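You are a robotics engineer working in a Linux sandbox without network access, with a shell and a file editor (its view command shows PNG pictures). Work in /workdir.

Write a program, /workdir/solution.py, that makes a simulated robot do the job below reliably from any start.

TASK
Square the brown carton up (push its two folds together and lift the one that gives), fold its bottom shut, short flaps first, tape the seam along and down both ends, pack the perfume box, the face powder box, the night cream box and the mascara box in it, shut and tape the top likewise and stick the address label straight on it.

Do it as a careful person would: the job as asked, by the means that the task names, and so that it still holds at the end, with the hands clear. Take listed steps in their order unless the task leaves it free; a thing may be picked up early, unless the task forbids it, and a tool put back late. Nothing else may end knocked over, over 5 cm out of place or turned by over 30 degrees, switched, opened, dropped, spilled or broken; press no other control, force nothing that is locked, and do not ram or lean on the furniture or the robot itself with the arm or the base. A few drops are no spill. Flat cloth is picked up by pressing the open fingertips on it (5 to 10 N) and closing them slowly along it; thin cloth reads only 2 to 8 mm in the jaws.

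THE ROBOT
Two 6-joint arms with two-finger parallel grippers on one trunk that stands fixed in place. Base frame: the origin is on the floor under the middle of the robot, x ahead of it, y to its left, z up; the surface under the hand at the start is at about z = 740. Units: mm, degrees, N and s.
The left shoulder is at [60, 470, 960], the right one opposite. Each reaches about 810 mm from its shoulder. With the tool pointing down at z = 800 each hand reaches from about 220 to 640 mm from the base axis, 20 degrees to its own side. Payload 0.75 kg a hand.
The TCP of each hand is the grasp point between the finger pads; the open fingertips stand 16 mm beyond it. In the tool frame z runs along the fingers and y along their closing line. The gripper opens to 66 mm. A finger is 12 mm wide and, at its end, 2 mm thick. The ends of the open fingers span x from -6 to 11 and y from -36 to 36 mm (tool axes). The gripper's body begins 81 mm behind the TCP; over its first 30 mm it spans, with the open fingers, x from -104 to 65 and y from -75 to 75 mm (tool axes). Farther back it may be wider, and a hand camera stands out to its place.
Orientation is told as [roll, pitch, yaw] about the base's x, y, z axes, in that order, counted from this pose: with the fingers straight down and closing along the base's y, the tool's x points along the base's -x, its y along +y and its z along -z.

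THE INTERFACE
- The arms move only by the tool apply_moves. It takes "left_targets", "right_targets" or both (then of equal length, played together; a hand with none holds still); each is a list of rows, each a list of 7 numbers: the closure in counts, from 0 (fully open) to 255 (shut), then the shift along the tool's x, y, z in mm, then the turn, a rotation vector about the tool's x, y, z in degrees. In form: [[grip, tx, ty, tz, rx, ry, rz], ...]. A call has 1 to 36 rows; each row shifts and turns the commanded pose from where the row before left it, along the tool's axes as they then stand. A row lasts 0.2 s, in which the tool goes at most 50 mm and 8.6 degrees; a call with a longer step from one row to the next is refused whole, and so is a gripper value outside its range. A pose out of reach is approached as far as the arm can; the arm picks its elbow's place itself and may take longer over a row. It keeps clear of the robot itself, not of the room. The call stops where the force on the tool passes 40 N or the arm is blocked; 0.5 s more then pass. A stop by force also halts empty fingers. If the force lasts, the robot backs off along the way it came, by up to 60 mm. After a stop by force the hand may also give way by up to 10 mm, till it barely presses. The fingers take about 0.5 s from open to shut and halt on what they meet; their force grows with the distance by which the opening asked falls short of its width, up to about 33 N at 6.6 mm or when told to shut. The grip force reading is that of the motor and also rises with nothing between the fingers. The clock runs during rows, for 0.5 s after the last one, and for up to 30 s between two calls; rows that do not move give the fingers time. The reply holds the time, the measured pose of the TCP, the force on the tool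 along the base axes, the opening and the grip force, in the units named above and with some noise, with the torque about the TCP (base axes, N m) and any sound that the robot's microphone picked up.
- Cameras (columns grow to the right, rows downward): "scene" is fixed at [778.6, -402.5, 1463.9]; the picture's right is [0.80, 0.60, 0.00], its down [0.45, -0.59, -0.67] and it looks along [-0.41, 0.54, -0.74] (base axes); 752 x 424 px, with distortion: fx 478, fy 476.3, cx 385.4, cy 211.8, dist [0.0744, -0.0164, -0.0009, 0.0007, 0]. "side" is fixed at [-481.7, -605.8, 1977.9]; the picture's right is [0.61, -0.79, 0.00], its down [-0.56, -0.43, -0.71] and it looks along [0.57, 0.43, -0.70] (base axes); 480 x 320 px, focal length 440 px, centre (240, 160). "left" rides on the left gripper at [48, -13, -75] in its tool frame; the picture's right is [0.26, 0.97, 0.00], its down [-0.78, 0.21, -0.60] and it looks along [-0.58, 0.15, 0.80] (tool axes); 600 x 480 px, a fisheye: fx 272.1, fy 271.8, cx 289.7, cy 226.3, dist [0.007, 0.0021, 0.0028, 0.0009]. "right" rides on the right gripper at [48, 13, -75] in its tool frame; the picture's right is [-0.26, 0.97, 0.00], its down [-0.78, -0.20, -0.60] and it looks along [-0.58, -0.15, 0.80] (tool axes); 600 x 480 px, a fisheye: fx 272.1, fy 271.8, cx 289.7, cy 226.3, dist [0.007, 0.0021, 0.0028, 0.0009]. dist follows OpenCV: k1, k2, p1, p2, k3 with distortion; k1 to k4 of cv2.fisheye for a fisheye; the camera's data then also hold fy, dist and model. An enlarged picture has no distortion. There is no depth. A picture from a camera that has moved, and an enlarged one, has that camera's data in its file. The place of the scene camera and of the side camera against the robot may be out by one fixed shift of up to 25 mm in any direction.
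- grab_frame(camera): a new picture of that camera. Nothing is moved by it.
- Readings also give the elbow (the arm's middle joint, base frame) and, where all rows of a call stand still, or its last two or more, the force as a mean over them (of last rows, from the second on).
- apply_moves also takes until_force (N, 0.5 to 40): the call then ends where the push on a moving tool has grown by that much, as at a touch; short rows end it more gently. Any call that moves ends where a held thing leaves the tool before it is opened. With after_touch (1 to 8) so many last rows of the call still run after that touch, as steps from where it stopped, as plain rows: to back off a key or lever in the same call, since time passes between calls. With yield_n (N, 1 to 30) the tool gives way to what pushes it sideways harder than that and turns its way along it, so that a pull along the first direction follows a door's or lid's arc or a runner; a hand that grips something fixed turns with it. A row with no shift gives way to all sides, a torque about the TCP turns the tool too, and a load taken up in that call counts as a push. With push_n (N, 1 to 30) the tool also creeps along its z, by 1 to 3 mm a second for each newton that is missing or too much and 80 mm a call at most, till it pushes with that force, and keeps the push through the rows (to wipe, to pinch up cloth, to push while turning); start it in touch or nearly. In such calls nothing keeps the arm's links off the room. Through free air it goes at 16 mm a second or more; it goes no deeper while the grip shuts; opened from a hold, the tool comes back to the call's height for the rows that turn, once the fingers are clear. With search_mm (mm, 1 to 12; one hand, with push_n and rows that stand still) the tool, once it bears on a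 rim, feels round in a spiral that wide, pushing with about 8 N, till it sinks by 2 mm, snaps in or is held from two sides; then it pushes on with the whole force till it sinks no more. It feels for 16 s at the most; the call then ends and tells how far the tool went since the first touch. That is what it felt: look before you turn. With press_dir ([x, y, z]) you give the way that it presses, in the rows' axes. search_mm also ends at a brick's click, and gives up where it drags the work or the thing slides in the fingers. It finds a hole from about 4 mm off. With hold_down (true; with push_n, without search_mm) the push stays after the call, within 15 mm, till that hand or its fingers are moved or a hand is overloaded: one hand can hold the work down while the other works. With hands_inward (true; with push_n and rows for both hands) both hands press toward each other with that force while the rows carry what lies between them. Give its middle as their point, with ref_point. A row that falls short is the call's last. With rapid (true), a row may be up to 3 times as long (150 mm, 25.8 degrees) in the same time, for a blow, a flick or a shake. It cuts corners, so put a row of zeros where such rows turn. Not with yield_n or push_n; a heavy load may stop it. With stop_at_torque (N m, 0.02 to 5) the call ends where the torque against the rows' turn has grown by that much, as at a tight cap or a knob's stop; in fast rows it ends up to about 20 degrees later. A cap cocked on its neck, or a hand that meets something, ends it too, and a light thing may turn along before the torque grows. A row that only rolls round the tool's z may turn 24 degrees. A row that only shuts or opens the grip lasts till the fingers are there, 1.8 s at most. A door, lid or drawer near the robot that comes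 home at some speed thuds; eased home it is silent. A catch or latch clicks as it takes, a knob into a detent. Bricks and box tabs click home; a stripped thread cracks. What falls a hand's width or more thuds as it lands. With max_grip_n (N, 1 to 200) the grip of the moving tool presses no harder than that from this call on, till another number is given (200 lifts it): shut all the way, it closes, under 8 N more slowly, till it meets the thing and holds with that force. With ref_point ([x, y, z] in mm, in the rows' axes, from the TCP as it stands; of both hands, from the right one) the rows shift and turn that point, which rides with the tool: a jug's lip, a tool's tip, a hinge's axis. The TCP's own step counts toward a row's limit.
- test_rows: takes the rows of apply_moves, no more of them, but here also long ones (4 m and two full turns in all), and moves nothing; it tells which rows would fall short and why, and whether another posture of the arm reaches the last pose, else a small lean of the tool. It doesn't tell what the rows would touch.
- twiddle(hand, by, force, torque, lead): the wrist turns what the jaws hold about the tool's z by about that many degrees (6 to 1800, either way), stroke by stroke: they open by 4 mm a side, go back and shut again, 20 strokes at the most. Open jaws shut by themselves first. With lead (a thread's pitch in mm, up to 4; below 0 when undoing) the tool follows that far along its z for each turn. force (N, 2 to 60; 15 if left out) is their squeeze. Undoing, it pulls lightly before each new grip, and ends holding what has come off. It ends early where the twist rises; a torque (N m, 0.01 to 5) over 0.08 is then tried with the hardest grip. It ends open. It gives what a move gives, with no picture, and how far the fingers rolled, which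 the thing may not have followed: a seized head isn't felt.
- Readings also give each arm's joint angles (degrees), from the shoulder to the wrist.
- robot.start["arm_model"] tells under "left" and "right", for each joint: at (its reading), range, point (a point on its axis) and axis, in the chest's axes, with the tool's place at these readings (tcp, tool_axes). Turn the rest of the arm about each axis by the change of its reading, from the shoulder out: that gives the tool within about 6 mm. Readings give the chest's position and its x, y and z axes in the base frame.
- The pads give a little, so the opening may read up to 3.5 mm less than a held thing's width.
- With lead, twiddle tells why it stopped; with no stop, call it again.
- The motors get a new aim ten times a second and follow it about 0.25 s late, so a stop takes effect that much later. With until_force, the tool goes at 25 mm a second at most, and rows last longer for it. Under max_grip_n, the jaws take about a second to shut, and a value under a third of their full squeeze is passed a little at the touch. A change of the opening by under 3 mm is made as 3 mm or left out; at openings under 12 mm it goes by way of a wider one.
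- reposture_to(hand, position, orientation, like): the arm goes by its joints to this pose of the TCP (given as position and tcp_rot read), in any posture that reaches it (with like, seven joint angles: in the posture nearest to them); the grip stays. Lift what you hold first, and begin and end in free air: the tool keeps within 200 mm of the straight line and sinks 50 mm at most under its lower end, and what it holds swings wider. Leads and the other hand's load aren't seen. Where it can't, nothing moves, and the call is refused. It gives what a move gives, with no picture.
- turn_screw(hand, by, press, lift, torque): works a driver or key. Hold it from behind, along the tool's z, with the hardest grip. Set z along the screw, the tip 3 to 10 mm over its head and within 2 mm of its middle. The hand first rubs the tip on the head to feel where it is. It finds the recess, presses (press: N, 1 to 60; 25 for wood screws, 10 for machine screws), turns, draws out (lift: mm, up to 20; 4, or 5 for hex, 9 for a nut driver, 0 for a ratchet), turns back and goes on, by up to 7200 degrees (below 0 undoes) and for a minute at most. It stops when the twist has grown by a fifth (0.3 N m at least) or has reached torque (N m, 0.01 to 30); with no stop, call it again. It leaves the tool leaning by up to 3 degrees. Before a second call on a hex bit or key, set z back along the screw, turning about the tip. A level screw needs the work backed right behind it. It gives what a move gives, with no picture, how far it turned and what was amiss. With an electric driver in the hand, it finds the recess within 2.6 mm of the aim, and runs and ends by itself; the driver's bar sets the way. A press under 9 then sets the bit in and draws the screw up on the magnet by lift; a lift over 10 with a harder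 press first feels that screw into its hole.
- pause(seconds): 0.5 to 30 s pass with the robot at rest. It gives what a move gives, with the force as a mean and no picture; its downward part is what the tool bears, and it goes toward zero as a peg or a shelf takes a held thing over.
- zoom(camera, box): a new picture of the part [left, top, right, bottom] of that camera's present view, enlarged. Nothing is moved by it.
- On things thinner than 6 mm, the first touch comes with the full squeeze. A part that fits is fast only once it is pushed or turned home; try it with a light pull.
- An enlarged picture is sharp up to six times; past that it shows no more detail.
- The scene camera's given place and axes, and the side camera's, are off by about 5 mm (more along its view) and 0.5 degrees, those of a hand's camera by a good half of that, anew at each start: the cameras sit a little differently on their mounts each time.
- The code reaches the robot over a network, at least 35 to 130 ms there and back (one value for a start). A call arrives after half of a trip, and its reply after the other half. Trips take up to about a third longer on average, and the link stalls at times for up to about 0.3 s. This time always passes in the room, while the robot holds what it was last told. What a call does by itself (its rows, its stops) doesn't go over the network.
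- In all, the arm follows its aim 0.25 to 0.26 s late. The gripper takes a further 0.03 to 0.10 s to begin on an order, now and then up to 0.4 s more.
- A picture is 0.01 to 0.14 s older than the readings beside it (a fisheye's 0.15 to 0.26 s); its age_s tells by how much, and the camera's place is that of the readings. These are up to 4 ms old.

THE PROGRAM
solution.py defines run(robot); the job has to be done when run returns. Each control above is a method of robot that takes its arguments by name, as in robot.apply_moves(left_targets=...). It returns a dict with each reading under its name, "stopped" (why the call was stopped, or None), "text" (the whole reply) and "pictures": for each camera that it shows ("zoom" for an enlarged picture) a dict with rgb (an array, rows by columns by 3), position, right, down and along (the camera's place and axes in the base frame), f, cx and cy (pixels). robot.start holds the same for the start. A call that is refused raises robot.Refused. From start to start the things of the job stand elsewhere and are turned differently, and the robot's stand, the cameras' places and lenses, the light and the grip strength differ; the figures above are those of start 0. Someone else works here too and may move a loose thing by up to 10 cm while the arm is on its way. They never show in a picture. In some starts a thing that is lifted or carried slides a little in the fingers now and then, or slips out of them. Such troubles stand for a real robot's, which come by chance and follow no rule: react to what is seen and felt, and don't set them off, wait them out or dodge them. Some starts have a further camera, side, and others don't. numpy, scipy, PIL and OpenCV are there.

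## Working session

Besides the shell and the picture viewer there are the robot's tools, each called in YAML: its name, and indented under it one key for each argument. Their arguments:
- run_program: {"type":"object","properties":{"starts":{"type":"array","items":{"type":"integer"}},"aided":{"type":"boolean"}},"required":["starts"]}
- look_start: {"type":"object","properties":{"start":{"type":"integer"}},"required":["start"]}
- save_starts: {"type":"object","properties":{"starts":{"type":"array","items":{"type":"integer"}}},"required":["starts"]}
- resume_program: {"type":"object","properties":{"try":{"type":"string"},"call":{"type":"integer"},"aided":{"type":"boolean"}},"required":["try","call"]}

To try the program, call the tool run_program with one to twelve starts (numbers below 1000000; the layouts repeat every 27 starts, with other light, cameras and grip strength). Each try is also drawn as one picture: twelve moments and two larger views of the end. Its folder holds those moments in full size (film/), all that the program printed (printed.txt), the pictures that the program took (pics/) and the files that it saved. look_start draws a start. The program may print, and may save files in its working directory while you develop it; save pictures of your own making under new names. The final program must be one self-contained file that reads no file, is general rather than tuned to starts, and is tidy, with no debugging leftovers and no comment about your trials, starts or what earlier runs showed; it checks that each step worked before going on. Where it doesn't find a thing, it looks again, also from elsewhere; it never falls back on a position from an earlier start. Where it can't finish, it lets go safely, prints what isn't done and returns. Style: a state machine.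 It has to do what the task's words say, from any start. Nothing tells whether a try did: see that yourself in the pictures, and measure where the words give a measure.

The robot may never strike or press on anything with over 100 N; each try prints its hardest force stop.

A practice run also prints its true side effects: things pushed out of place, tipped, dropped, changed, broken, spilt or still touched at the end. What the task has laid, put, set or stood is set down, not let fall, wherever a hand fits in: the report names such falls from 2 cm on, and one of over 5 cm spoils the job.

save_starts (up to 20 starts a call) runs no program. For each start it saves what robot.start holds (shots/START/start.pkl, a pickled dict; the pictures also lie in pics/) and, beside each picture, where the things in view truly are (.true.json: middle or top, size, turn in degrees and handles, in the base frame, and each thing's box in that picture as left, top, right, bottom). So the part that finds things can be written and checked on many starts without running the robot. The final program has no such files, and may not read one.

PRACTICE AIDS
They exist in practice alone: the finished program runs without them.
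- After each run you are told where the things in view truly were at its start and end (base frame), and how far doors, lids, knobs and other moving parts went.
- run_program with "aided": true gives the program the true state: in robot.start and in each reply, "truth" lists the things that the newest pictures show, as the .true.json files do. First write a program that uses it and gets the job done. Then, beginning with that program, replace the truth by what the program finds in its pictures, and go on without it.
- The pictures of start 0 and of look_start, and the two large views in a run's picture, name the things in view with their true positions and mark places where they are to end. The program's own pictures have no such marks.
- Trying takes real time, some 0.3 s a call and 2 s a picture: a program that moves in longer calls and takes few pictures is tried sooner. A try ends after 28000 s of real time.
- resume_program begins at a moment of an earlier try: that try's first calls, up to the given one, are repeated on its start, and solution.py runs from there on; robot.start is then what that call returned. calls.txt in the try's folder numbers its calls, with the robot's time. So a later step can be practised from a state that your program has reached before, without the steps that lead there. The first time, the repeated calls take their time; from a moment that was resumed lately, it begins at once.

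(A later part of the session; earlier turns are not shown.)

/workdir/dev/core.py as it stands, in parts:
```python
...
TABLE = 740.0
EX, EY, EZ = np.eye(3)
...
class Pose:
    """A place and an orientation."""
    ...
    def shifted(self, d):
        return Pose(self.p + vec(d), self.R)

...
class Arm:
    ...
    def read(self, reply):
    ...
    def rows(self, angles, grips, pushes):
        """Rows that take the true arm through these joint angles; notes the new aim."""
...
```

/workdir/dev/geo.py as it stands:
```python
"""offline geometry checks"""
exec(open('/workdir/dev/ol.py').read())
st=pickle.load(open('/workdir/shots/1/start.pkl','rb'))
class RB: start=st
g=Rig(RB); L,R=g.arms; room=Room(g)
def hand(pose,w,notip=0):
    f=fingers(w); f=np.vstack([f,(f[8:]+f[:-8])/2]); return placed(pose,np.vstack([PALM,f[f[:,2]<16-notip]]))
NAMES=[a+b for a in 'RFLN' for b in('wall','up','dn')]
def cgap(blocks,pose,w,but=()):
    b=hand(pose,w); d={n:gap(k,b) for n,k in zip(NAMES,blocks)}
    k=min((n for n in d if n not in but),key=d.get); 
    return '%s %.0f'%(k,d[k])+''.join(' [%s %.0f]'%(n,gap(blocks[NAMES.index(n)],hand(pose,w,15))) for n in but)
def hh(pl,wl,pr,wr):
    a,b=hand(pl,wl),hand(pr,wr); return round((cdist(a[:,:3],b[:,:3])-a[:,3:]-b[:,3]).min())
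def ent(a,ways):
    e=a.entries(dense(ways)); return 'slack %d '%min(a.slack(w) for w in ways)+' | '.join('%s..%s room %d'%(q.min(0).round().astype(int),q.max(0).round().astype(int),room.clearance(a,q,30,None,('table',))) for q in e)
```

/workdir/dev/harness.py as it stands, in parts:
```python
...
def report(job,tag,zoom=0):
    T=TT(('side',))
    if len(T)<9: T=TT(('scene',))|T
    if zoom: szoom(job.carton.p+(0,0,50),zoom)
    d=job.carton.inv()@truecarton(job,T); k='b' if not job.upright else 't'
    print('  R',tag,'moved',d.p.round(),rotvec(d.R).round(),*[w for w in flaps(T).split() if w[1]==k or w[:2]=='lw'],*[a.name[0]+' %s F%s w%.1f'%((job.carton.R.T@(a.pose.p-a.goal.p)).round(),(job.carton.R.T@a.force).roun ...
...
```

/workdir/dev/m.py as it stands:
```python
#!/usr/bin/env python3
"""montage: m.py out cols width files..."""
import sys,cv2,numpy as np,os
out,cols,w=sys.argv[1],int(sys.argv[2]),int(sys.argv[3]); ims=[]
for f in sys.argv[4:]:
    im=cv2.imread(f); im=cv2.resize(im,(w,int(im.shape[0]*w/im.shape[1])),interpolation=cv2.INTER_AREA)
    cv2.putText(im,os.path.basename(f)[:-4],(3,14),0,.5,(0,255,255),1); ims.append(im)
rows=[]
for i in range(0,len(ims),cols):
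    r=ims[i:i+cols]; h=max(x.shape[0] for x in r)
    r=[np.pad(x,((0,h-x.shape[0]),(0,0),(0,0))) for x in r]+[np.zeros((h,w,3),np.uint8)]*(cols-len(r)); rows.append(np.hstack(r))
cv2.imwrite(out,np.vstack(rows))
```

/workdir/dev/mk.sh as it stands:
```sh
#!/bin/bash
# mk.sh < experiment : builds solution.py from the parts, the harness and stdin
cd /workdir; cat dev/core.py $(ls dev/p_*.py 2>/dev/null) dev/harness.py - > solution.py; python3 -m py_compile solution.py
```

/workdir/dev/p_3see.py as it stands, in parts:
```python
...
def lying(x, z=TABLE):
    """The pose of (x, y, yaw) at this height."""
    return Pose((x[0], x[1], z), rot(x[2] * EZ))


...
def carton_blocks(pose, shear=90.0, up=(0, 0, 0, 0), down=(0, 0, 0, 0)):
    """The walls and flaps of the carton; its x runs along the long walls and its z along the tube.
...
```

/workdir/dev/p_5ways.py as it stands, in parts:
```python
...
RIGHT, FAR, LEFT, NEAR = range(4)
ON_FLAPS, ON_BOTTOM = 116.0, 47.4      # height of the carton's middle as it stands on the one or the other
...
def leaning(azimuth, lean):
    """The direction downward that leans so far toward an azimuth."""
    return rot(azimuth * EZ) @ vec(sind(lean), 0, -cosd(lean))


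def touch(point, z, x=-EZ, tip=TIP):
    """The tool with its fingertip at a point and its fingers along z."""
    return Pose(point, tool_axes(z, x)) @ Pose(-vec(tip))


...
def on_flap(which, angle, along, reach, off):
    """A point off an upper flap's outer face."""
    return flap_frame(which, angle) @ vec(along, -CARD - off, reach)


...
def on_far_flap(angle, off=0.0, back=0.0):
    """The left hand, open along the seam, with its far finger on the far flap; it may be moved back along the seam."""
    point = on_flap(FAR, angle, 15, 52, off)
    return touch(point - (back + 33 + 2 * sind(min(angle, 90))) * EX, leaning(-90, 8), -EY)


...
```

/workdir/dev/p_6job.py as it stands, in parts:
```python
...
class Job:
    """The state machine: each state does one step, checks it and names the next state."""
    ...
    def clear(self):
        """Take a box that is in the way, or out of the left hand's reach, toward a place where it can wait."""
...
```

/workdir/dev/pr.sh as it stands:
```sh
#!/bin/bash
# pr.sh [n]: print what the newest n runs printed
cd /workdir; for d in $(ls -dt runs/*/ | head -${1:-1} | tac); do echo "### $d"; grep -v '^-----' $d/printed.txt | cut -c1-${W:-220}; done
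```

```bash
cd /workdir; cat > /tmp/t.py <<'EOF'
exec(open('/workdir/dev/geo.py').read())
def onf(angle,off,x):
    return touch(on_flap(NEAR, angle, -15, np.interp(angle, (50, 90), (52, 43)), off + 1), leaning(0, 50), x)
for x in (EY,-EY,-EZ,EZ):
  print(x,[hh(on_far_flap(a,0,b),66,onf(a,0,x),0) for a,b in ((0,0),(60,0),(104,0),(92,13))])
  for z,w in ((ON_FLAPS,0),(ON_BOTTOM,-35)):
    print('  ',[cgap(carton_blocks(Pose(),90,(w,a,w,a)),onf(a,0,x),0,('Nup',)) for a in (0,45,90,104)])
    for st_ in ((385,105,24),(375,75,32),(405,30,28)):
        C=lying(st_,TABLE+z); print('     ',ent(R,[C@onf(0,22,x).shifted(45*EZ)]+[C@onf(a,o,x) for a,o in ((0,22),(0,0),(50,0),(104,0))]))
EOF
python3 /tmp/t.py | cut -c1-220
```

```text
[0. 1. 0.] [124, 30, 20, 8]
   ['Lup 47 [Nup 10]', 'Lup 36 [Nup 19]', 'Lup 14 [Nup 7]', 'Nwall 8 [Nup 2]']
      slack 88 [ 77  25  74 123 -58  -9]..[ 83  39  84 129 -46  -2] room 64
      slack 143 [ 75  13  92 115 -46 -10]..[ 81  29 102 126 -35   1] room 62
      slack 165 [ 71   9  98 111 -45  -8]..[ 78  26 108 125 -34   5] room 77
   ['Nwall 55 [Nup 10]', 'Nwall 48 [Nup 19]', 'Nwall 18 [Nup 7]', 'Nwall 8 [Nup 2]']
      slack 97 [ 77  29  77 115 -51   2]..[ 83  46  89 122 -42  10] room 11
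      slack 152 [ 75  18  94 101 -40   5]..[ 81  37 106 115 -32  17] room 11
      slack 175 [ 71  15 101  96 -39   8]..[ 78  34 112 113 -31  23] room 31 | [  71   15  101  -84   31 -172]..[  78   34  112  -67   39 -157] room 31
[-0. -1. -0.] [124, 30, 19, 7]
   ['Lup 47 [Nup 10]', 'Lup 35 [Nup 19]', 'Nwall 18 [Nup 7]', 'Nwall 8 [Nup 2]']
      slack 82 [ 77  26  72 -56  47  -9]..[ 84  40  82 -51  58  -2] room 63
      slack 137 [ 75  14  90 -64  36 -10]..[ 82  30 101 -54  47   0] room 61
      slack 160 [ 71  10  96 -68  35  -8]..[ 78  27 106 -55  46   5] room 76
   ['Nwall 55 [Nup 10]', 'Nwall 48 [Nup 19]', 'Nwall 18 [Nup 7]', 'Nwall 8 [Nup 2]']
      slack 91 [ 77  30  75 -64  43   1]..[ 84  47  86 -57  52   9] room 10
      slack 147 [ 75  19  93 -77  33   5]..[ 82  38 105 -64  41  16] room 10
      slack 170 [ 71  16  99 -82  32   8]..[ 78  35 111 -66  40  22] room 29
[-0. -0. -1.] [128, 43, 32, 19]
   ['Lup 48 [Nup 9]', 'Lup 38 [Nup 19]', 'Nwall 17 [Nup 5]', 'Nwall 7 [Nup -0]']
      slack 83 [ 77  25  72 -56  47  80]..[ 83  40  83 -51  58  87] room 72 | [  77   25   72  124  -58 -100]..[ 83  40  83 129 -47 -93] room 72
      slack 138 [ 75  13  90 -64  35  79]..[ 81  30 101 -53  47  89] room 70 | [  75   13   90  116  -47 -101]..[ 81  30 101 127 -35 -91] room 70
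      slack 160 [ 71   9  96 -67  34  81]..[ 78  26 107 -54  46  94] room 86 | [ 71   9  96 113 -46 -99]..[ 78  26 107 126 -34 -86] room 86
   ['Nwall 53 [Nup 9]', 'Nwall 45 [Nup 19]', 'Nwall 17 [Nup 5]', 'Nwall 7 [Nup -0]']
      slack 92 [ 77  30  75 -64  43  91]..[ 83  46  87 -57  52  98] room 22 | [ 77  30  75 116 -52 -89]..[ 83  46  87 123 -43 -82] room 22
      slack 148 [ 75  19  93 -77  32  94]..[ 81  38 105 -64  40 105] room 19 | [ 75  19  93 103 -40 -86]..[ 81  38 105 116 -32 -75] room 19
      slack 171 [ 71  15 100 -82  32  97]..[ 78  34 111 -66  40 111] room 44 | [ 71  15 100  98 -40 -83]..[ 78  34 111 114 -32 -69] room 44
[0. 0. 1.] [127, 33, 22, 8]
   ['Lup 48 [Nup 9]', 'Lup 38 [Nup 19]', 'Nwall 17 [Nup 5]', 'Nwall 6 [Nup -0]']
      slack 87 [ 77  25  74 -57  47 -98]..[ 84  40  84 -52  58 -91] room 49 | [ 77  25  74 123 -58  82]..[ 84  40  84 128 -47  89] room 49
      slack 143 [ 75  13  92 -66  35 -99]..[ 82  30 102 -54  46 -88] room 49 | [ 75  13  92 114 -46  81]..[ 82  30 102 126 -35  92] room 49
      slack 165 [ 71   9  98 -69  34 -97]..[ 78  26 108 -56  46 -84] room 52 | [ 71   9  98 111 -46  83]..[ 78  26 108 124 -34  96] room 52
   ['Nwall 54 [Nup 9]', 'Nwall 45 [Nup 19]', 'Nwall 17 [Nup 5]', 'Nwall 6 [Nup -0]']
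      slack 95 [ 77  30  77 -65  43 -87]..[ 84  47  88 -58  52 -80] room -9 | [ 77  30  77 115 -52  93]..[ 84  47  88 122 -43 100] room -9
      slack 152 [ 75  19  94 -79  32 -84]..[ 82  38 106 -65  40 -72] room -9 | [ 75  19  94 101 -40  96]..[ 82  38 106 115 -32 108] room -9
      slack 174 [ 71  15 101 -84  32 -81]..[ 78  35 112 -67  40 -66] room 1 | [ 71  15 101  96 -40  99]..[ 78  35 112 113 -32 114] room 1
```

```bash
cd /workdir; python3 - <<'EOF'
s=open('dev/p_5ways.py').read()
s=s.replace("""(52, 43)), off + 1)
    return touch(point, leaning(0, 50), EY)""","""(52, 43)), off + 3.5)
    return touch(point, leaning(0, 50))""")
open('dev/p_5ways.py','w').write(s)
EOF
(echo "END='take_gun'"; cat dev/std.txt) | dev/mk.sh
```

```text
(no output)
```

resume_program:
  try: "093_start6"
  call: 340
  aided: true

```text
start 6: the program ran to its end; ended at 760 s after 83 calls; force stops 0; side effects: none; picture: runs/094_start6/film.png
truly, at the start (base frame, mm): brown carton middle [414.0, 111.0, 742.0], turned -11.0 degrees; perfume box middle [448.0, 323.0, 757.0], turned 32.0 degrees; brown carton inside top [406.0, 72.0, 813.0], turned -11.0 degrees; face powder box middle [319.0, -188.0, 752.0], turned -19.0 degrees; night cream box middle [650.0, 291.0, 758.0], turned -28.0 degrees; mascara box middle [366.0, -92.0, 751.0], turned 139.0 degrees; address label middle [512.0, -186.0, 815.0], turned -61.0 degrees; brown carton left top flap middle [400.0, 193.0, 748.0], turned to 0.0 degrees (shut 90.0, open 0.0); brown carton front top flap middle [430.0, 191.0, 742.0], turned to 0.0 degrees (shut 90.0, open 0.0); brown carton left wall middle [385.0, 117.0, 748.0], turned to 2.0 degrees (shut 90.0, open 0.0); brown carton left bottom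 flap middle [369.0, 41.0, 748.0], turned to 0.0 degrees (shut 90.0, open 0.0); brown carton front bottom flap middle [398.0, 31.0, 742.0], turned to 0.0 degrees (shut 90.0, open 0.0); brown carton back top flap middle [567.0, 163.0, 751.0], turned to 0.0 degrees (shut 90.0, open 0.0); brown carton back wall middle [551.0, 83.0, 751.0], turned to 178.0 degrees (shut 90.0, open 0.0); brown carton back bottom flap middle [535.0, 4.0, 751.0], turned to 0.0 degrees (shut 90.0, open 0.0); red tape gun middle [507.0, 484.0, 769.0], turned 6.0 degrees
truly, at the end (base frame, mm): brown carton middle [262.0, 130.0, 856.0], turned -65.0 degrees; perfume box middle [415.0, 573.0, 757.0], turned 65.0 degrees; brown carton inside top [327.0, 160.0, 896.0], turned -65.0 degrees; face powder box middle [307.0, 315.0, 752.0], turned 113.0 degrees; night cream box middle [388.0, 361.0, 758.0], turned 21.0 degrees; mascara box middle [312.0, 513.0, 751.0], turned -161.0 degrees; address label middle [512.0, -187.0, 815.0], turned -61.0 degrees; brown carton back bottom flap middle [404.0, 129.0, 938.0], turned to 1.3 degrees (shut 90.0, open 0.0); brown carton right bottom flap middle [375.0, 30.0, 933.0], turned to -11.2 degrees (shut 90.0, open 0.0); brown carton front bottom flap middle [262.0, 131.0, 938.0], turned to 1.1 degrees (shut 90.0, open 0.0); brown carton back wall middle [405.0, 129.0, 856.0], turned to 116.0 degrees (shut 90.0, open 0.0); brown carton left bottom flap middle [292.0, 222.0, 934.0], turned to 1.2 degrees (shut 90.0, open 0.0); brown carton right wall middle [375.0, 37.0, 856.0], turned to 64.0 degrees (shut 90.0, open 0.0); brown carton left wall middle [292.0, 222.0, 856.0], turned to 64.0 degrees (shut 90.0, open 0.0); brown carton back top flap middle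 [405.0, 129.0, 775.0], turned to 0.2 degrees (shut 90.0, open 0.0); brown carton right top flap middle [375.0, 37.0, 779.0], turned to 0.2 degrees (shut 90.0, open 0.0)
truly, parts that move: brown carton left top flap turns from 90 (shut) to 0 (open) degrees: 0 at the start, 0 to 0.3 on the way, 0.3 at the end; brown carton front top flap turns from 90 (shut) to 0 (open) degrees: 0 at the start, 0 to 0.6 on the way, 0.6 at the end; brown carton left wall turns from 90 (shut) to 0 (open) degrees: 2 at the start, 2 to 135 on the way, 64 at the end; brown carton left bottom flap turns from 90 (shut) to 0 (open) degrees: 0 at the start, 0 to 1.5 on the way, 1.2 at the end; brown carton front bottom flap turns from 90 (shut) to 0 (open) degrees: 0 at the start, -3.3 to 1.1 on the way, 1.1 at the end; brown carton back top flap turns from 90 (shut) to 0 (open) degrees: 0 at the start, -0.1 to 0.2 on the way, 0.2 at the end; brown carton back wall turns from 90 (shut) to 0 (open) degrees: 178 at the start, 45 to 178 on the way, 116 at the end; brown carton back bottom flap turns from 90 (shut) to 0 (open) degrees: 0 at the start, -1.3 to 1.3 on the way, 1.3 at the end
 118. 865.] hd -86.2 up -0.99 bb=0 bt=0 bw=119 fb=0 lb=1 lw=61 rb=-1 rt=0 rw=61
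== fold_long_flaps (call 410, 745 s)
   enter right 0 [ 71.  10. 104. -55.  39.  80.] [ 87.  50.  62. -73.  90.  42.] 47
   flap 0.0
fold_long_flaps: the flap is not in the right hand
  T  [335. 128. 856.] hd -73.9 up -1.00 bb=1 bt=0 bw=116 fb=1 lb=1 lw=64 rb=-11 rt=0 rw=64
== end at fold_long_flaps (call 421, 760 s)
-----------------------------------------------------------------------------------------------------------------------------------------------------------------------------------------------------------------------------------------------------------------------------------------------------------------------------------------------------------------------------------------------------------------------------------------------------------------------------------------------------------------------------------------------------------------------------------------------------------------------------------------------------------------------------------------------------------------------------------------------------------------------------------------------------------------------------------------------------------------------------------------------------------------------------------------------------------------------------------------------------------------------------------------------------------------------------------------------------------------------------------------------------------------------------------------------------------------------------------------------------------------------------------------------------------------------------------------------------------------------------------------------------------------------------------------------------------------------------------------------------------------------------------------------------------------------------------------------------------------------------------------------------------------------------------------------------------------------------------------------------------------------------------------------------------------------------------------------------------------------------------------------------------------------------------------------------------------------------------------------------------------------------------------------------------------------------------------------------------------------------------------------------------------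-------------------
```

```bash
cd /workdir; W=190 dev/pr.sh 1
```

```text
### runs/094_start6/
restored (np.float64(0.6813894561745819), '/workdir/runs/093_start6/snap_338.key', 338, 620.1)
== stand_up (call 338, 620 s)
   carton [464.3  76.3  -0.4  84.8   0.3] 0.95 [0.4 0.4 0.2 0.2 1. ]
   enter right 0 [  75.   40.   97. -141.   54.   64.] [  70.   32.   92. -141.   42.   58.] 181
   flap 2.3
  T hanging [464. 141. 938.] hd 88.9 up -0.01 bb=1 bt=0 bw=95 fb=0 lb=0 lw=85 rb=0 rt=0 rw=85
   enter right 0 [ 64.  20.  76. -33.  50.  50.] [ 64.  24.  87. -43.  38.  64.] 88
   flap 2.3
  T hanging [383.  94. 945.] hd 26.9 up -1.00 bb=-1 bt=0 bw=95 fb=0 lb=0 lw=85 rb=0 rt=0 rw=85
  T stood [388.  95. 858.] hd 26.5 up -1.00 bb=-1 bt=0 bw=95 fb=0 lb=0 lw=85 rb=0 rt=0 rw=85
  T  [389.  94. 856.] hd 26.4 up -1.00 bb=-1 bt=0 bw=95 fb=0 lb=0 lw=85 rb=0 rt=0 rw=85
== fold_short_flaps (call 375, 684 s)
   carton [388.2  91.2  28.3  84.7  -0.6   0.5  -1.2  -0.4] 0.93 [0.4 0.2 0.2 0.3 0.8 0.8 0.7 1.2]
  true-seen [5.6 3.5 1.8] [-1.6  0.8 -2. ] fb=0 lb=0
   enter left 0 [ 37.  26.  63.   3.  83. 155.] [ 46.  24.  87.   2.  61. 163.] 184
   enter right 0 [ 82.  19.  88. -52.  51.  79.] [ 75.  35.  82. -59.  40.  86.] 78
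  R short moved [-2. 28.  1.] [-2.  1. 35.] bb=-1 fb=-3 lb=2 lw=35 rb=2 l [ 6.  1. -2.] F[ 2. -0. -4.] w66.1 r [-6.  6. -1.] F[-1.  2.  1.] w0.0
  R slid moved [-1. 52.  1.] [-2.  0. 63.] bb=0 fb=-2 lb=1 lw=40 rb=-1 l [ 6.  2. -1.] F[ 3. -6.  2.] w65.9 r [-2.  1. -1.] F[ 1.  2. -0.] w0.0
  R R off moved [-39.  51.   9.] [-5.  7. 65.] bb=0 fb=0 lb=1 lw=61 rb=-1 l [-2.  1. -2.] F[ 2. -5.  0.] w66.1 r [-1. -2. -2.] F[ 3.  5. -0.] w0.0
  T  [330. 118. 865.] hd -86.2 up -0.99 bb=0 bt=0 bw=119 fb=0 lb=1 lw=61 rb=-1 rt=0 rw=61
== fold_long_flaps (call 410, 745 s)
   enter right 0 [ 71.  10. 104. -55.  39.  80.] [ 87.  50.  62. -73.  90.  42.] 47
   flap 0.0
fold_long_flaps: the flap is not in the right hand
  T  [335. 128. 856.] hd -73.9 up -1.00 bb=1 bt=0 bw=116 fb=1 lb=1 lw=64 rb=-11 rt=0 rw=64
== end at fold_long_flaps (call 421, 760 s)
```

```bash
cd /workdir; grep -E '^ *(37[4-9]) ' runs/094_start6/calls.txt; cat >> dev/harness.py <<'EOF'
def chop(every=4,zoom=0,upto=99):
    """report inside Job.press"""
    press=Job.press
    def p(self,rows):
        n=max(map(len,rows.values()))
        for k,i in enumerate(range(0,n,every)):
            if k>=upto: raise KeyError
            press(self,{a:r[min(i,len(r)-1):i+every] for a,r in rows.items()}); report(self,'row %d'%(i+every),zoom)
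    Job.press=p
EOF
cat > /tmp/e.txt <<'EOF'
END='fold_long_flaps'
def before(j):
    j.troubles.clear(); chop(3,55,6)
EOF
dev/mk.sh < /tmp/e.txt
```

```text
374 682.9 s apply_moves
375 683.9 s pause
376 684.0 s grab_frame
377 684.0 s grab_frame
378 687.1 s apply_moves
379 689.6 s apply_moves
```

resume_program:
  try: "094_start6"
  call: 375
  aided: true

```text
start 6: the program ran to its end; ended at 738 s after 42 calls; force stops 0; side effects: pc carton left bottom is still touched; pc carton right bottom is still touched; pc carton front bottom is still touched; picture: runs/095_start6/film.png
truly, at the start (base frame, mm): brown carton middle [414.0, 111.0, 742.0], turned -11.0 degrees; perfume box middle [448.0, 323.0, 757.0], turned 32.0 degrees; brown carton inside top [406.0, 72.0, 813.0], turned -11.0 degrees; face powder box middle [319.0, -188.0, 752.0], turned -19.0 degrees; night cream box middle [650.0, 291.0, 758.0], turned -28.0 degrees; mascara box middle [366.0, -92.0, 751.0], turned 139.0 degrees; address label middle [512.0, -186.0, 815.0], turned -61.0 degrees; brown carton left top flap middle [400.0, 193.0, 748.0], turned to 0.0 degrees (shut 90.0, open 0.0); brown carton front top flap middle [430.0, 191.0, 742.0], turned to 0.0 degrees (shut 90.0, open 0.0); brown carton left wall middle [385.0, 117.0, 748.0], turned to 2.0 degrees (shut 90.0, open 0.0); brown carton left bottom flap middle [369.0, 41.0, 748.0], turned to 0.0 degrees (shut 90.0, open 0.0); brown carton front bottom flap middle [398.0, 31.0, 742.0], turned to 0.0 degrees (shut 90.0, open 0.0); brown carton back top flap middle [567.0, 163.0, 751.0], turned to 0.0 degrees (shut 90.0, open 0.0); brown carton back wall middle [551.0, 83.0, 751.0], turned to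 178.0 degrees (shut 90.0, open 0.0); brown carton back bottom flap middle [535.0, 4.0, 751.0], turned to 0.0 degrees (shut 90.0, open 0.0); red tape gun middle [507.0, 484.0, 769.0], turned 6.0 degrees
truly, at the end (base frame, mm): brown carton middle [381.0, 162.0, 856.0], turned -126.0 degrees; perfume box middle [415.0, 573.0, 757.0], turned 65.0 degrees; brown carton inside top [439.0, 120.0, 896.0], turned -126.0 degrees; face powder box middle [310.0, 311.0, 752.0], turned 120.0 degrees; night cream box middle [388.0, 361.0, 758.0], turned 21.0 degrees; mascara box middle [312.0, 513.0, 751.0], turned -161.0 degrees; address label middle [512.0, -187.0, 815.0], turned -61.0 degrees; brown carton front bottom flap middle [378.0, 164.0, 938.0], turned to -5.9 degrees (shut 90.0, open 0.0); brown carton left bottom flap middle [432.0, 172.0, 934.0], turned to 8.4 degrees (shut 90.0, open 0.0); brown carton right bottom flap middle [318.0, 11.0, 934.0], turned to 4.2 degrees (shut 90.0, open 0.0); brown carton back bottom flap middle [373.0, 20.0, 938.0], turned to -2.1 degrees (shut 90.0, open 0.0); brown carton left wall middle [438.0, 172.0, 857.0], turned to 31.2 degrees (shut 90.0, open 0.0); brown carton right wall middle [316.0, 10.0, 857.0], turned to 31.2 degrees (shut 90.0, open 0.0); brown carton back wall middle [372.0, 20.0, 857.0], turned to 148.8 degrees (shut 90.0, open 0.0); brown carton left top flap middle [438.0, 171.0, 779.0], turned to 0.3 degrees (shut 90.0, open 0.0); brown carton front top flap middle [382.0, 162.0, 775.0], turned to 0.1 degrees (shut 90.0, open 0.0)
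truly, parts that move: brown carton left top flap turns from 90 (shut) to 0 (open) degrees: 0 at the start, 0 to 0.3 on the way, 0.3 at the end; brown carton front top flap turns from 90 (shut) to 0 (open) degrees: 0 at the start, 0 to 0.6 on the way, 0.1 at the end; brown carton left wall turns from 90 (shut) to 0 (open) degrees: 2 at the start, 2 to 84.9 on the way, 31.2 at the end; brown carton left bottom flap turns from 90 (shut) to 0 (open) degrees: 0 at the start, 0 to 8.8 on the way, 8.4 at the end; brown carton front bottom flap turns from 90 (shut) to 0 (open) degrees: 0 at the start, -5.9 to 0.2 on the way, -5.9 at the end; brown carton back top flap turns from 90 (shut) to 0 (open) degrees: 0 at the start, -0.1 to 0 on the way, -0 at the end; brown carton back wall turns from 90 (shut) to 0 (open) degrees: 178 at the start, 95.1 to 178 on the way, 148.8 at the end; brown carton back bottom flap turns from 90 (shut) to 0 (open) degrees: 0 at the start, -2.1 to 1.1 on the way, -2.1 at the end
tion.py", line 1495, in advance
    self.state = getattr(self, state)()
  File "solution.py", line 1852, in fold_short_flaps
    self.press({arm: [(hand(angle, off), into_flap(which, angle, newtons)) for angle, off, newtons in stepped(keys[arm], 4)]
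                for arm, (which, hand, _) in hands.items()})
  File "solution.py", line 2015, in p
    if k>=upto: raise KeyError
KeyError
 call 415
------------------------------------------------------------------------------------------------------------------------------------------------------------------------------------------------------------------------------------------------------------------------------------------------------------------------------------------------------------------------------------------------------------------------------------------------------------------------------------------------------------------------------------------------------------------------------------------------------------------------------------------------------------------------------------------------------------------------------------------------------------------------------------------------------------------------------------------------------------------------------------------------------------------------------------------------------------------------------------------------------------------------------------------------------------------------------------------------------------------------------------------------------------------------------------------------------------------------------------------------------------------------------------------------------------------------------------------------------------------------------------------------------------------------------------------------------------------------------------------------------------------------------------------------------------------------------------------------------------------------------------------------------------------------------------------------------------------------------------------------------------------------------------------------------------------------------------------------------------------------------------------------------------------------------------------------------------------------------------------------------------------------------------------------------------------------------------------------------------------------------------------------------------------------------------
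```

```bash
cd /workdir; W=190 dev/pr.sh 1 | grep -E '^  (R|true)|carton '; python3 dev/m.py /tmp/a.png 3 500 $(ls runs/095_start6/pics/*zoom*.png | tail -6)
```

```text
   carton [388.1  91.1  28.3  84.8  -0.6   0.7  -1.2  -0.5] 0.93 [0.4 0.3 0.2 0.3 0.9 0.8 0.7 1.3]
  true-seen [5.  4.3 1.6] [-1.2  1.  -1.9] fb=0 lb=0 lw=85
  R row 3 moved [3. 3. 0.] [-0. -0. -2.] bb=-1 fb=0 lb=0 lw=85 rb=0 l [ 1. -1.  0.] F[ 3. -6.  0.] w66.1 r [ 0.  1. -1.] F[-3. -3.  0.] w0.0
  R row 6 moved [2. 3. 0.] [ 0. -0. -1.] bb=-1 fb=0 lb=3 lw=84 rb=3 l [-2. -1. -0.] F[ 4. -7.  1.] w66.1 r [ 3. -0.  0.] F[-3. -5. -0.] w0.0
  R row 9 moved [ -5. -30.   0.] [ 0. -0. 12.] bb=-1 fb=0 lb=6 lw=67 rb=4 l [-10.  -4.  -0.] F[ 5. -8.  0.] w66.1 r [ 6. -8. -0.] F[-5. -4.  1.] w0.0
  R row 12 moved [-14. -20.  -0.] [ 1. -2.  3.] bb=-1 fb=-2 lb=6 lw=49 rb=4 l [-2. -0. -0.] F[ 5. -7.  2.] w66.1 r [ 2. -2.  1.] F[-7. -4.  4.] w0.0
  R row 15 moved [-15.  -7.   0.] [ 1. -2.  1.] bb=-2 fb=-5 lb=9 lw=38 rb=4 l [ 4.  2. -1.] F[ 6. -6.  2.] w66.1 r [-2.  4.  2.] F[-9. -4.  6.] w0.0
  R row 18 moved [-6.  7.  0.] [ 0. -2.  7.] bb=-2 fb=-6 lb=8 lw=31 rb=4 l [ 5.  2. -0.] F[ 5. -6.  2.] w66.1 r [-2.  6.  5.] F[-5. -0.  6.] w0.0
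```

View /tmp/a.png

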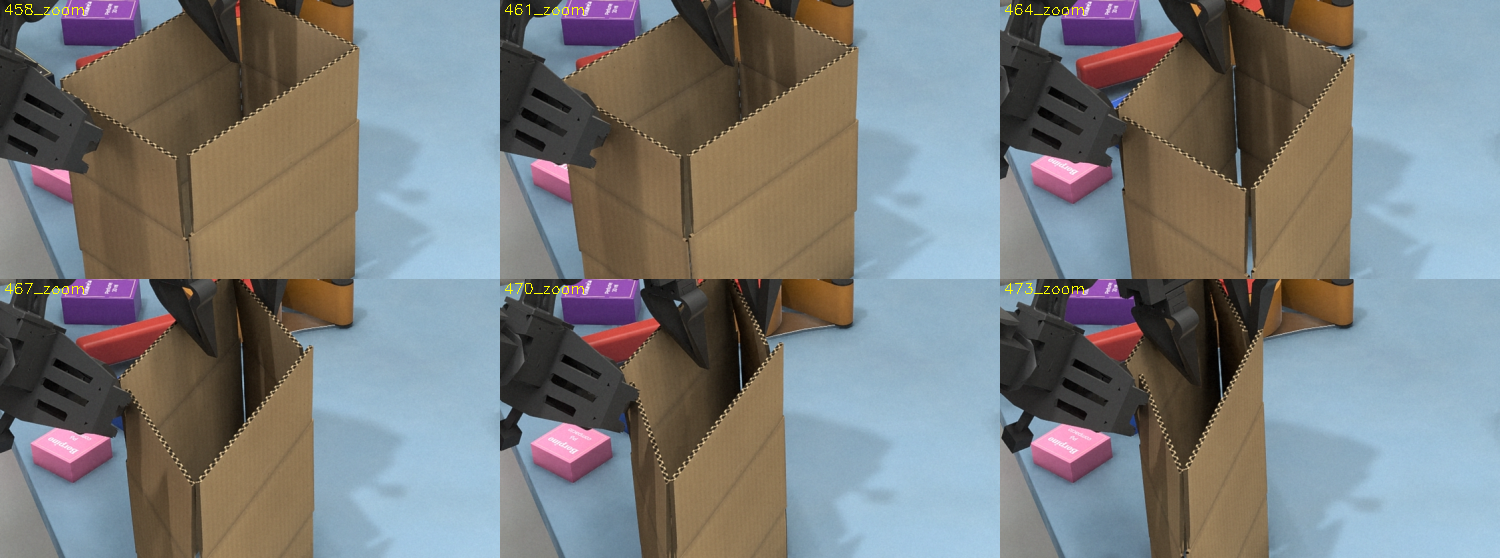

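```bash
cd /workdir; for r in 035 037; do echo "#### $r"; awk '/^def run/{p=1} p' runs/${r}_start1/solution.py | cut -c1-240;  grep -v '^-----' runs/${r}_start1/printed.txt | cut -c1-200 | head -14; done; ls runs | grep -E '^03[5-8]'
```

```text
#### 035
def run(robot):
    g=mkrig(robot); L,R=g.arms; C=vec(4,0,16)
    T=TT(g,('side',)); H=vec(T['c left bottom flap']['pivot']); d=unit(T['c left bottom flap']['axis']); n=cross(EZ,d); n*=np.sign(n[1]); print(H,n)
    def at(f,off=0):
        lam=np.interp(f,[0,90,135],[60,25,10]); up=-n*sind(f)+EZ*cosd(f); out=n*cosd(f)+EZ*sind(f)
        return Pose(H+up*48+out*(7+off),tool_axes(-n*sind(lam)-EZ*cosd(lam),x=n))@Pose(-C)
    g.move(L,at(0,40),at(0,15),free=True)
    for top in (30,60,90,115,135):
        g.play({L:[at(t) for t in np.arange(0,top+1,5)]}); T=TT(g,('side',)); print(top,flaps(T),L.force,L.pose.p-L.goal.p)
        g.play({L:[at(t) for t in np.arange(top,-1,-8)]+[at(0,15)]}); T=TT(g,('side',)); print('  back',flaps(T),L.force)
    g.note(robot.pause(seconds=20)); T=TT(g,('side',)); print('  later',flaps(T))
    end()
[438. 125. 899.] [ 0.1  1.  -0. ]
30 bb=1.1 bt=3.2 bw=78.7 fb=0.7 lb=2.5 lt=-0.4 lw=101.3 rb=0.1 rw=101.3 [-3.4  4.2  0.1] [ 1.5  1.6 -0.1]
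  back bb=1.1 bt=3.2 bw=94.5 fb=0.7 lb=1.5 lt=-0.4 lw=85.5 rb=0.1 rw=85.5 [ 5.6 -2.5 -2.2]
60 bb=1.1 bt=3.2 bw=62.8 fb=0.7 lb=2.8 lt=-0.4 lw=117.2 rb=0.1 rw=117.2 [-5.   4.7  0. ] [0.5 0.6 0.7]
  back bb=1.0 bt=3.2 bw=94.5 fb=0.7 lb=1.5 lt=-0.4 lw=85.5 rb=0.1 rw=85.5 [ 4.9 -2.8 -1. ]
90 bb=-0.2 bt=3.3 bw=51.4 fb=0.7 lb=3.5 lt=-0.4 lw=128.6 rb=0.1 rw=128.6 [-4.8  6.8  1.2] [1.7 1.8 3.3]
  back bb=1.0 bt=2.0 bw=94.5 fb=0.7 lb=1.5 lt=-0.4 lw=85.5 rb=0.1 rw=85.5 [ 5.5 -1.7 -1.7]
115 bb=-0.1 bt=3.0 bw=45.0 fb=0.7 lb=2.7 lt=-0.4 lw=135.0 rb=0.1 rw=135.0 [-6.6  8.4  5.3] [1.4 0.8 6.5]
  back bb=1.0 bt=2.0 bw=91.8 fb=0.7 lb=1.5 lt=-0.4 lw=88.2 rb=0.1 rw=88.2 [ 5.2 -2.2 -0.8]
135 bb=-0.5 bt=4.6 bw=45.0 fb=0.6 lb=3.2 lt=-1.3 lw=135.0 rb=0.1 rw=135.0 [-8.1  8.7 13.4] [ 6.7  1.  16.5]
  back bb=1.0 bt=2.0 bw=90.0 fb=0.6 lb=1.5 lt=-1.3 lw=90.0 rb=0.1 rw=90.0 [ 5.6 -2.6 -3. ]
  later bb=1.0 bt=2.0 bw=90.0 fb=0.6 lb=1.5 lt=-1.3 lw=90.0 rb=0.1 rw=90.0
#### 037
def run(robot):
    g=mkrig(robot); L,R=g.arms; C=vec(4,0,16)
    T=TT(g,('side',)); print(flaps(T)); Hs={L:vec(T['c left bottom flap']['pivot']),R:vec(T['c right bottom flap']['pivot'])}; n0=unit(Hs[L]-Hs[R]); print(Hs.values())
    def at(a,f,off=0):
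        n=n0*a.side; lam=np.interp(f,[0,90,135],[55,30,22]); up=-n*sind(f)+EZ*cosd(f); out=n*cosd(f)+EZ*sind(f)
        return Pose(Hs[a]+up*48+out*(5+off)+EX*6,tool_axes(-n*sind(lam)-EZ*cosd(lam),x=-EX))@Pose(-C)
    for a in g.arms: g.move(a,a.goal.shifted((0,40*a.side,30))); print(enter(g,a,[at(a,0,70),at(a,0),at(a,90),at(a,135)],255))
    g.move_both([at(L,0,15)],[at(R,0,15)],free=True)
    for top in (30,60,90,115,135):
        g.play({a:[at(a,t) for t in np.arange(0,top+1,5)] for a in g.arms}); T=TT(g,('side',)); print(top,flaps(T),L.force,L.pose.p-L.goal.p,R.force,R.pose.p-R.goal.p)
        g.play({a:[at(a,t) for t in np.arange(top,-1,-8)]+[at(a,0,10)] for a in g.arms}); T=TT(g,('side',)); print('  back',flaps(T),T['c back wall']['centre'])
    g.note(robot.pause(seconds=20)); T=TT(g,('side',)); print('  later',flaps(T))
    end()
bb=1.0 bt=1.4 bw=90.0 fb=0.6 lb=1.5 lt=-1.3 lw=90.0 rb=0.1 rw=90.0
dict_values([array([435., 120., 898.]), array([427., -83., 898.])])
[ 14.   18.3 103.1  63.3  63.9 -20.1]
[ 20.3  15.8 107.   67.6  55.  -19.8]
30 bb=1.0 bw=90.0 fb=0.6 lb=12.2 lt=-1.3 lw=90.0 rb=13.2 rt=-0.0 rw=90.0 [-3.6  7.2  0.3] [11.6 12.3  0.9] [-4.  -7.3  1.3] [ 12.  -11.6   0.9]
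  back bb=1.0 bw=90.0 fb=0.6 lb=1.3 lt=-1.3 lw=90.0 rb=1.3 rt=-0.0 rw=90.0 [503.0, 17.0, 856.0]
60 bb=1.0 bw=90.0 fb=0.6 lb=44.6 lt=-1.3 lw=90.0 rb=41.1 rt=-0.0 rw=90.0 [-4.3  6.7  2.7] [14.9 12.2  2.8] [-3.7 -7.7  2.7] [ 14.9 -11.9   5.4]
  back bb=1.0 bw=90.2 fb=0.6 lb=20.2 lt=-1.3 lw=89.8 rb=18.4 rt=-0.0 rw=89.8 [491.0, 18.0, 856.0]
90 bb=1.0 bw=90.3 fb=0.6 lb=81.7 lt=-1.3 lw=89.7 rb=76.5 rt=-0.0 rw=89.7 [-5.   3.2  2.8] [6.3 2.8 5.3] [-3.9 -4.   3.9] [ 8.6 -2.6  7. ]
  back bb=1.0 bw=90.2 fb=0.6 lb=40.7 lt=-1.3 lw=89.8 rb=38.0 rt=-0.0 rw=89.8 [489.0, 17.0, 856.0]
115 bb=1.0 bw=90.1 fb=0.6 lb=108.1 lt=-1.3 lw=89.9 rb=101.0 rt=-0.0 rw=89.9 [-3.4  2.6  4.2] [4.4 0.7 5.4] [-1.5 -1.4  3. ] [4.3 2.  8.5]
  back bb=1.0 bw=90.3 fb=0.6 lb=55.8 lt=-1.3 lw=89.7 rb=52.0 rt=-0.0 rw=89.7 [489.0, 17.0, 856.0]
135 bb=1.0 bw=90.2 fb=0.6 lb=125.4 lt=-1.3 lw=89.8 rb=119.8 rt=-0.0 rw=89.8 [-1.7  0.3  4.7] [ 2.3 -4.6  5.8] [-0.5  0.8  3.2] [2.8 4.6 7.9]
  back bb=1.0 bw=90.2 fb=0.6 lb=65.7 lt=-1.3 lw=89.8 rb=62.6 rt=-0.0 rw=89.8 [490.0, 17.0, 856.0]
035_start1
036_start1
037_start1
038_start1
```

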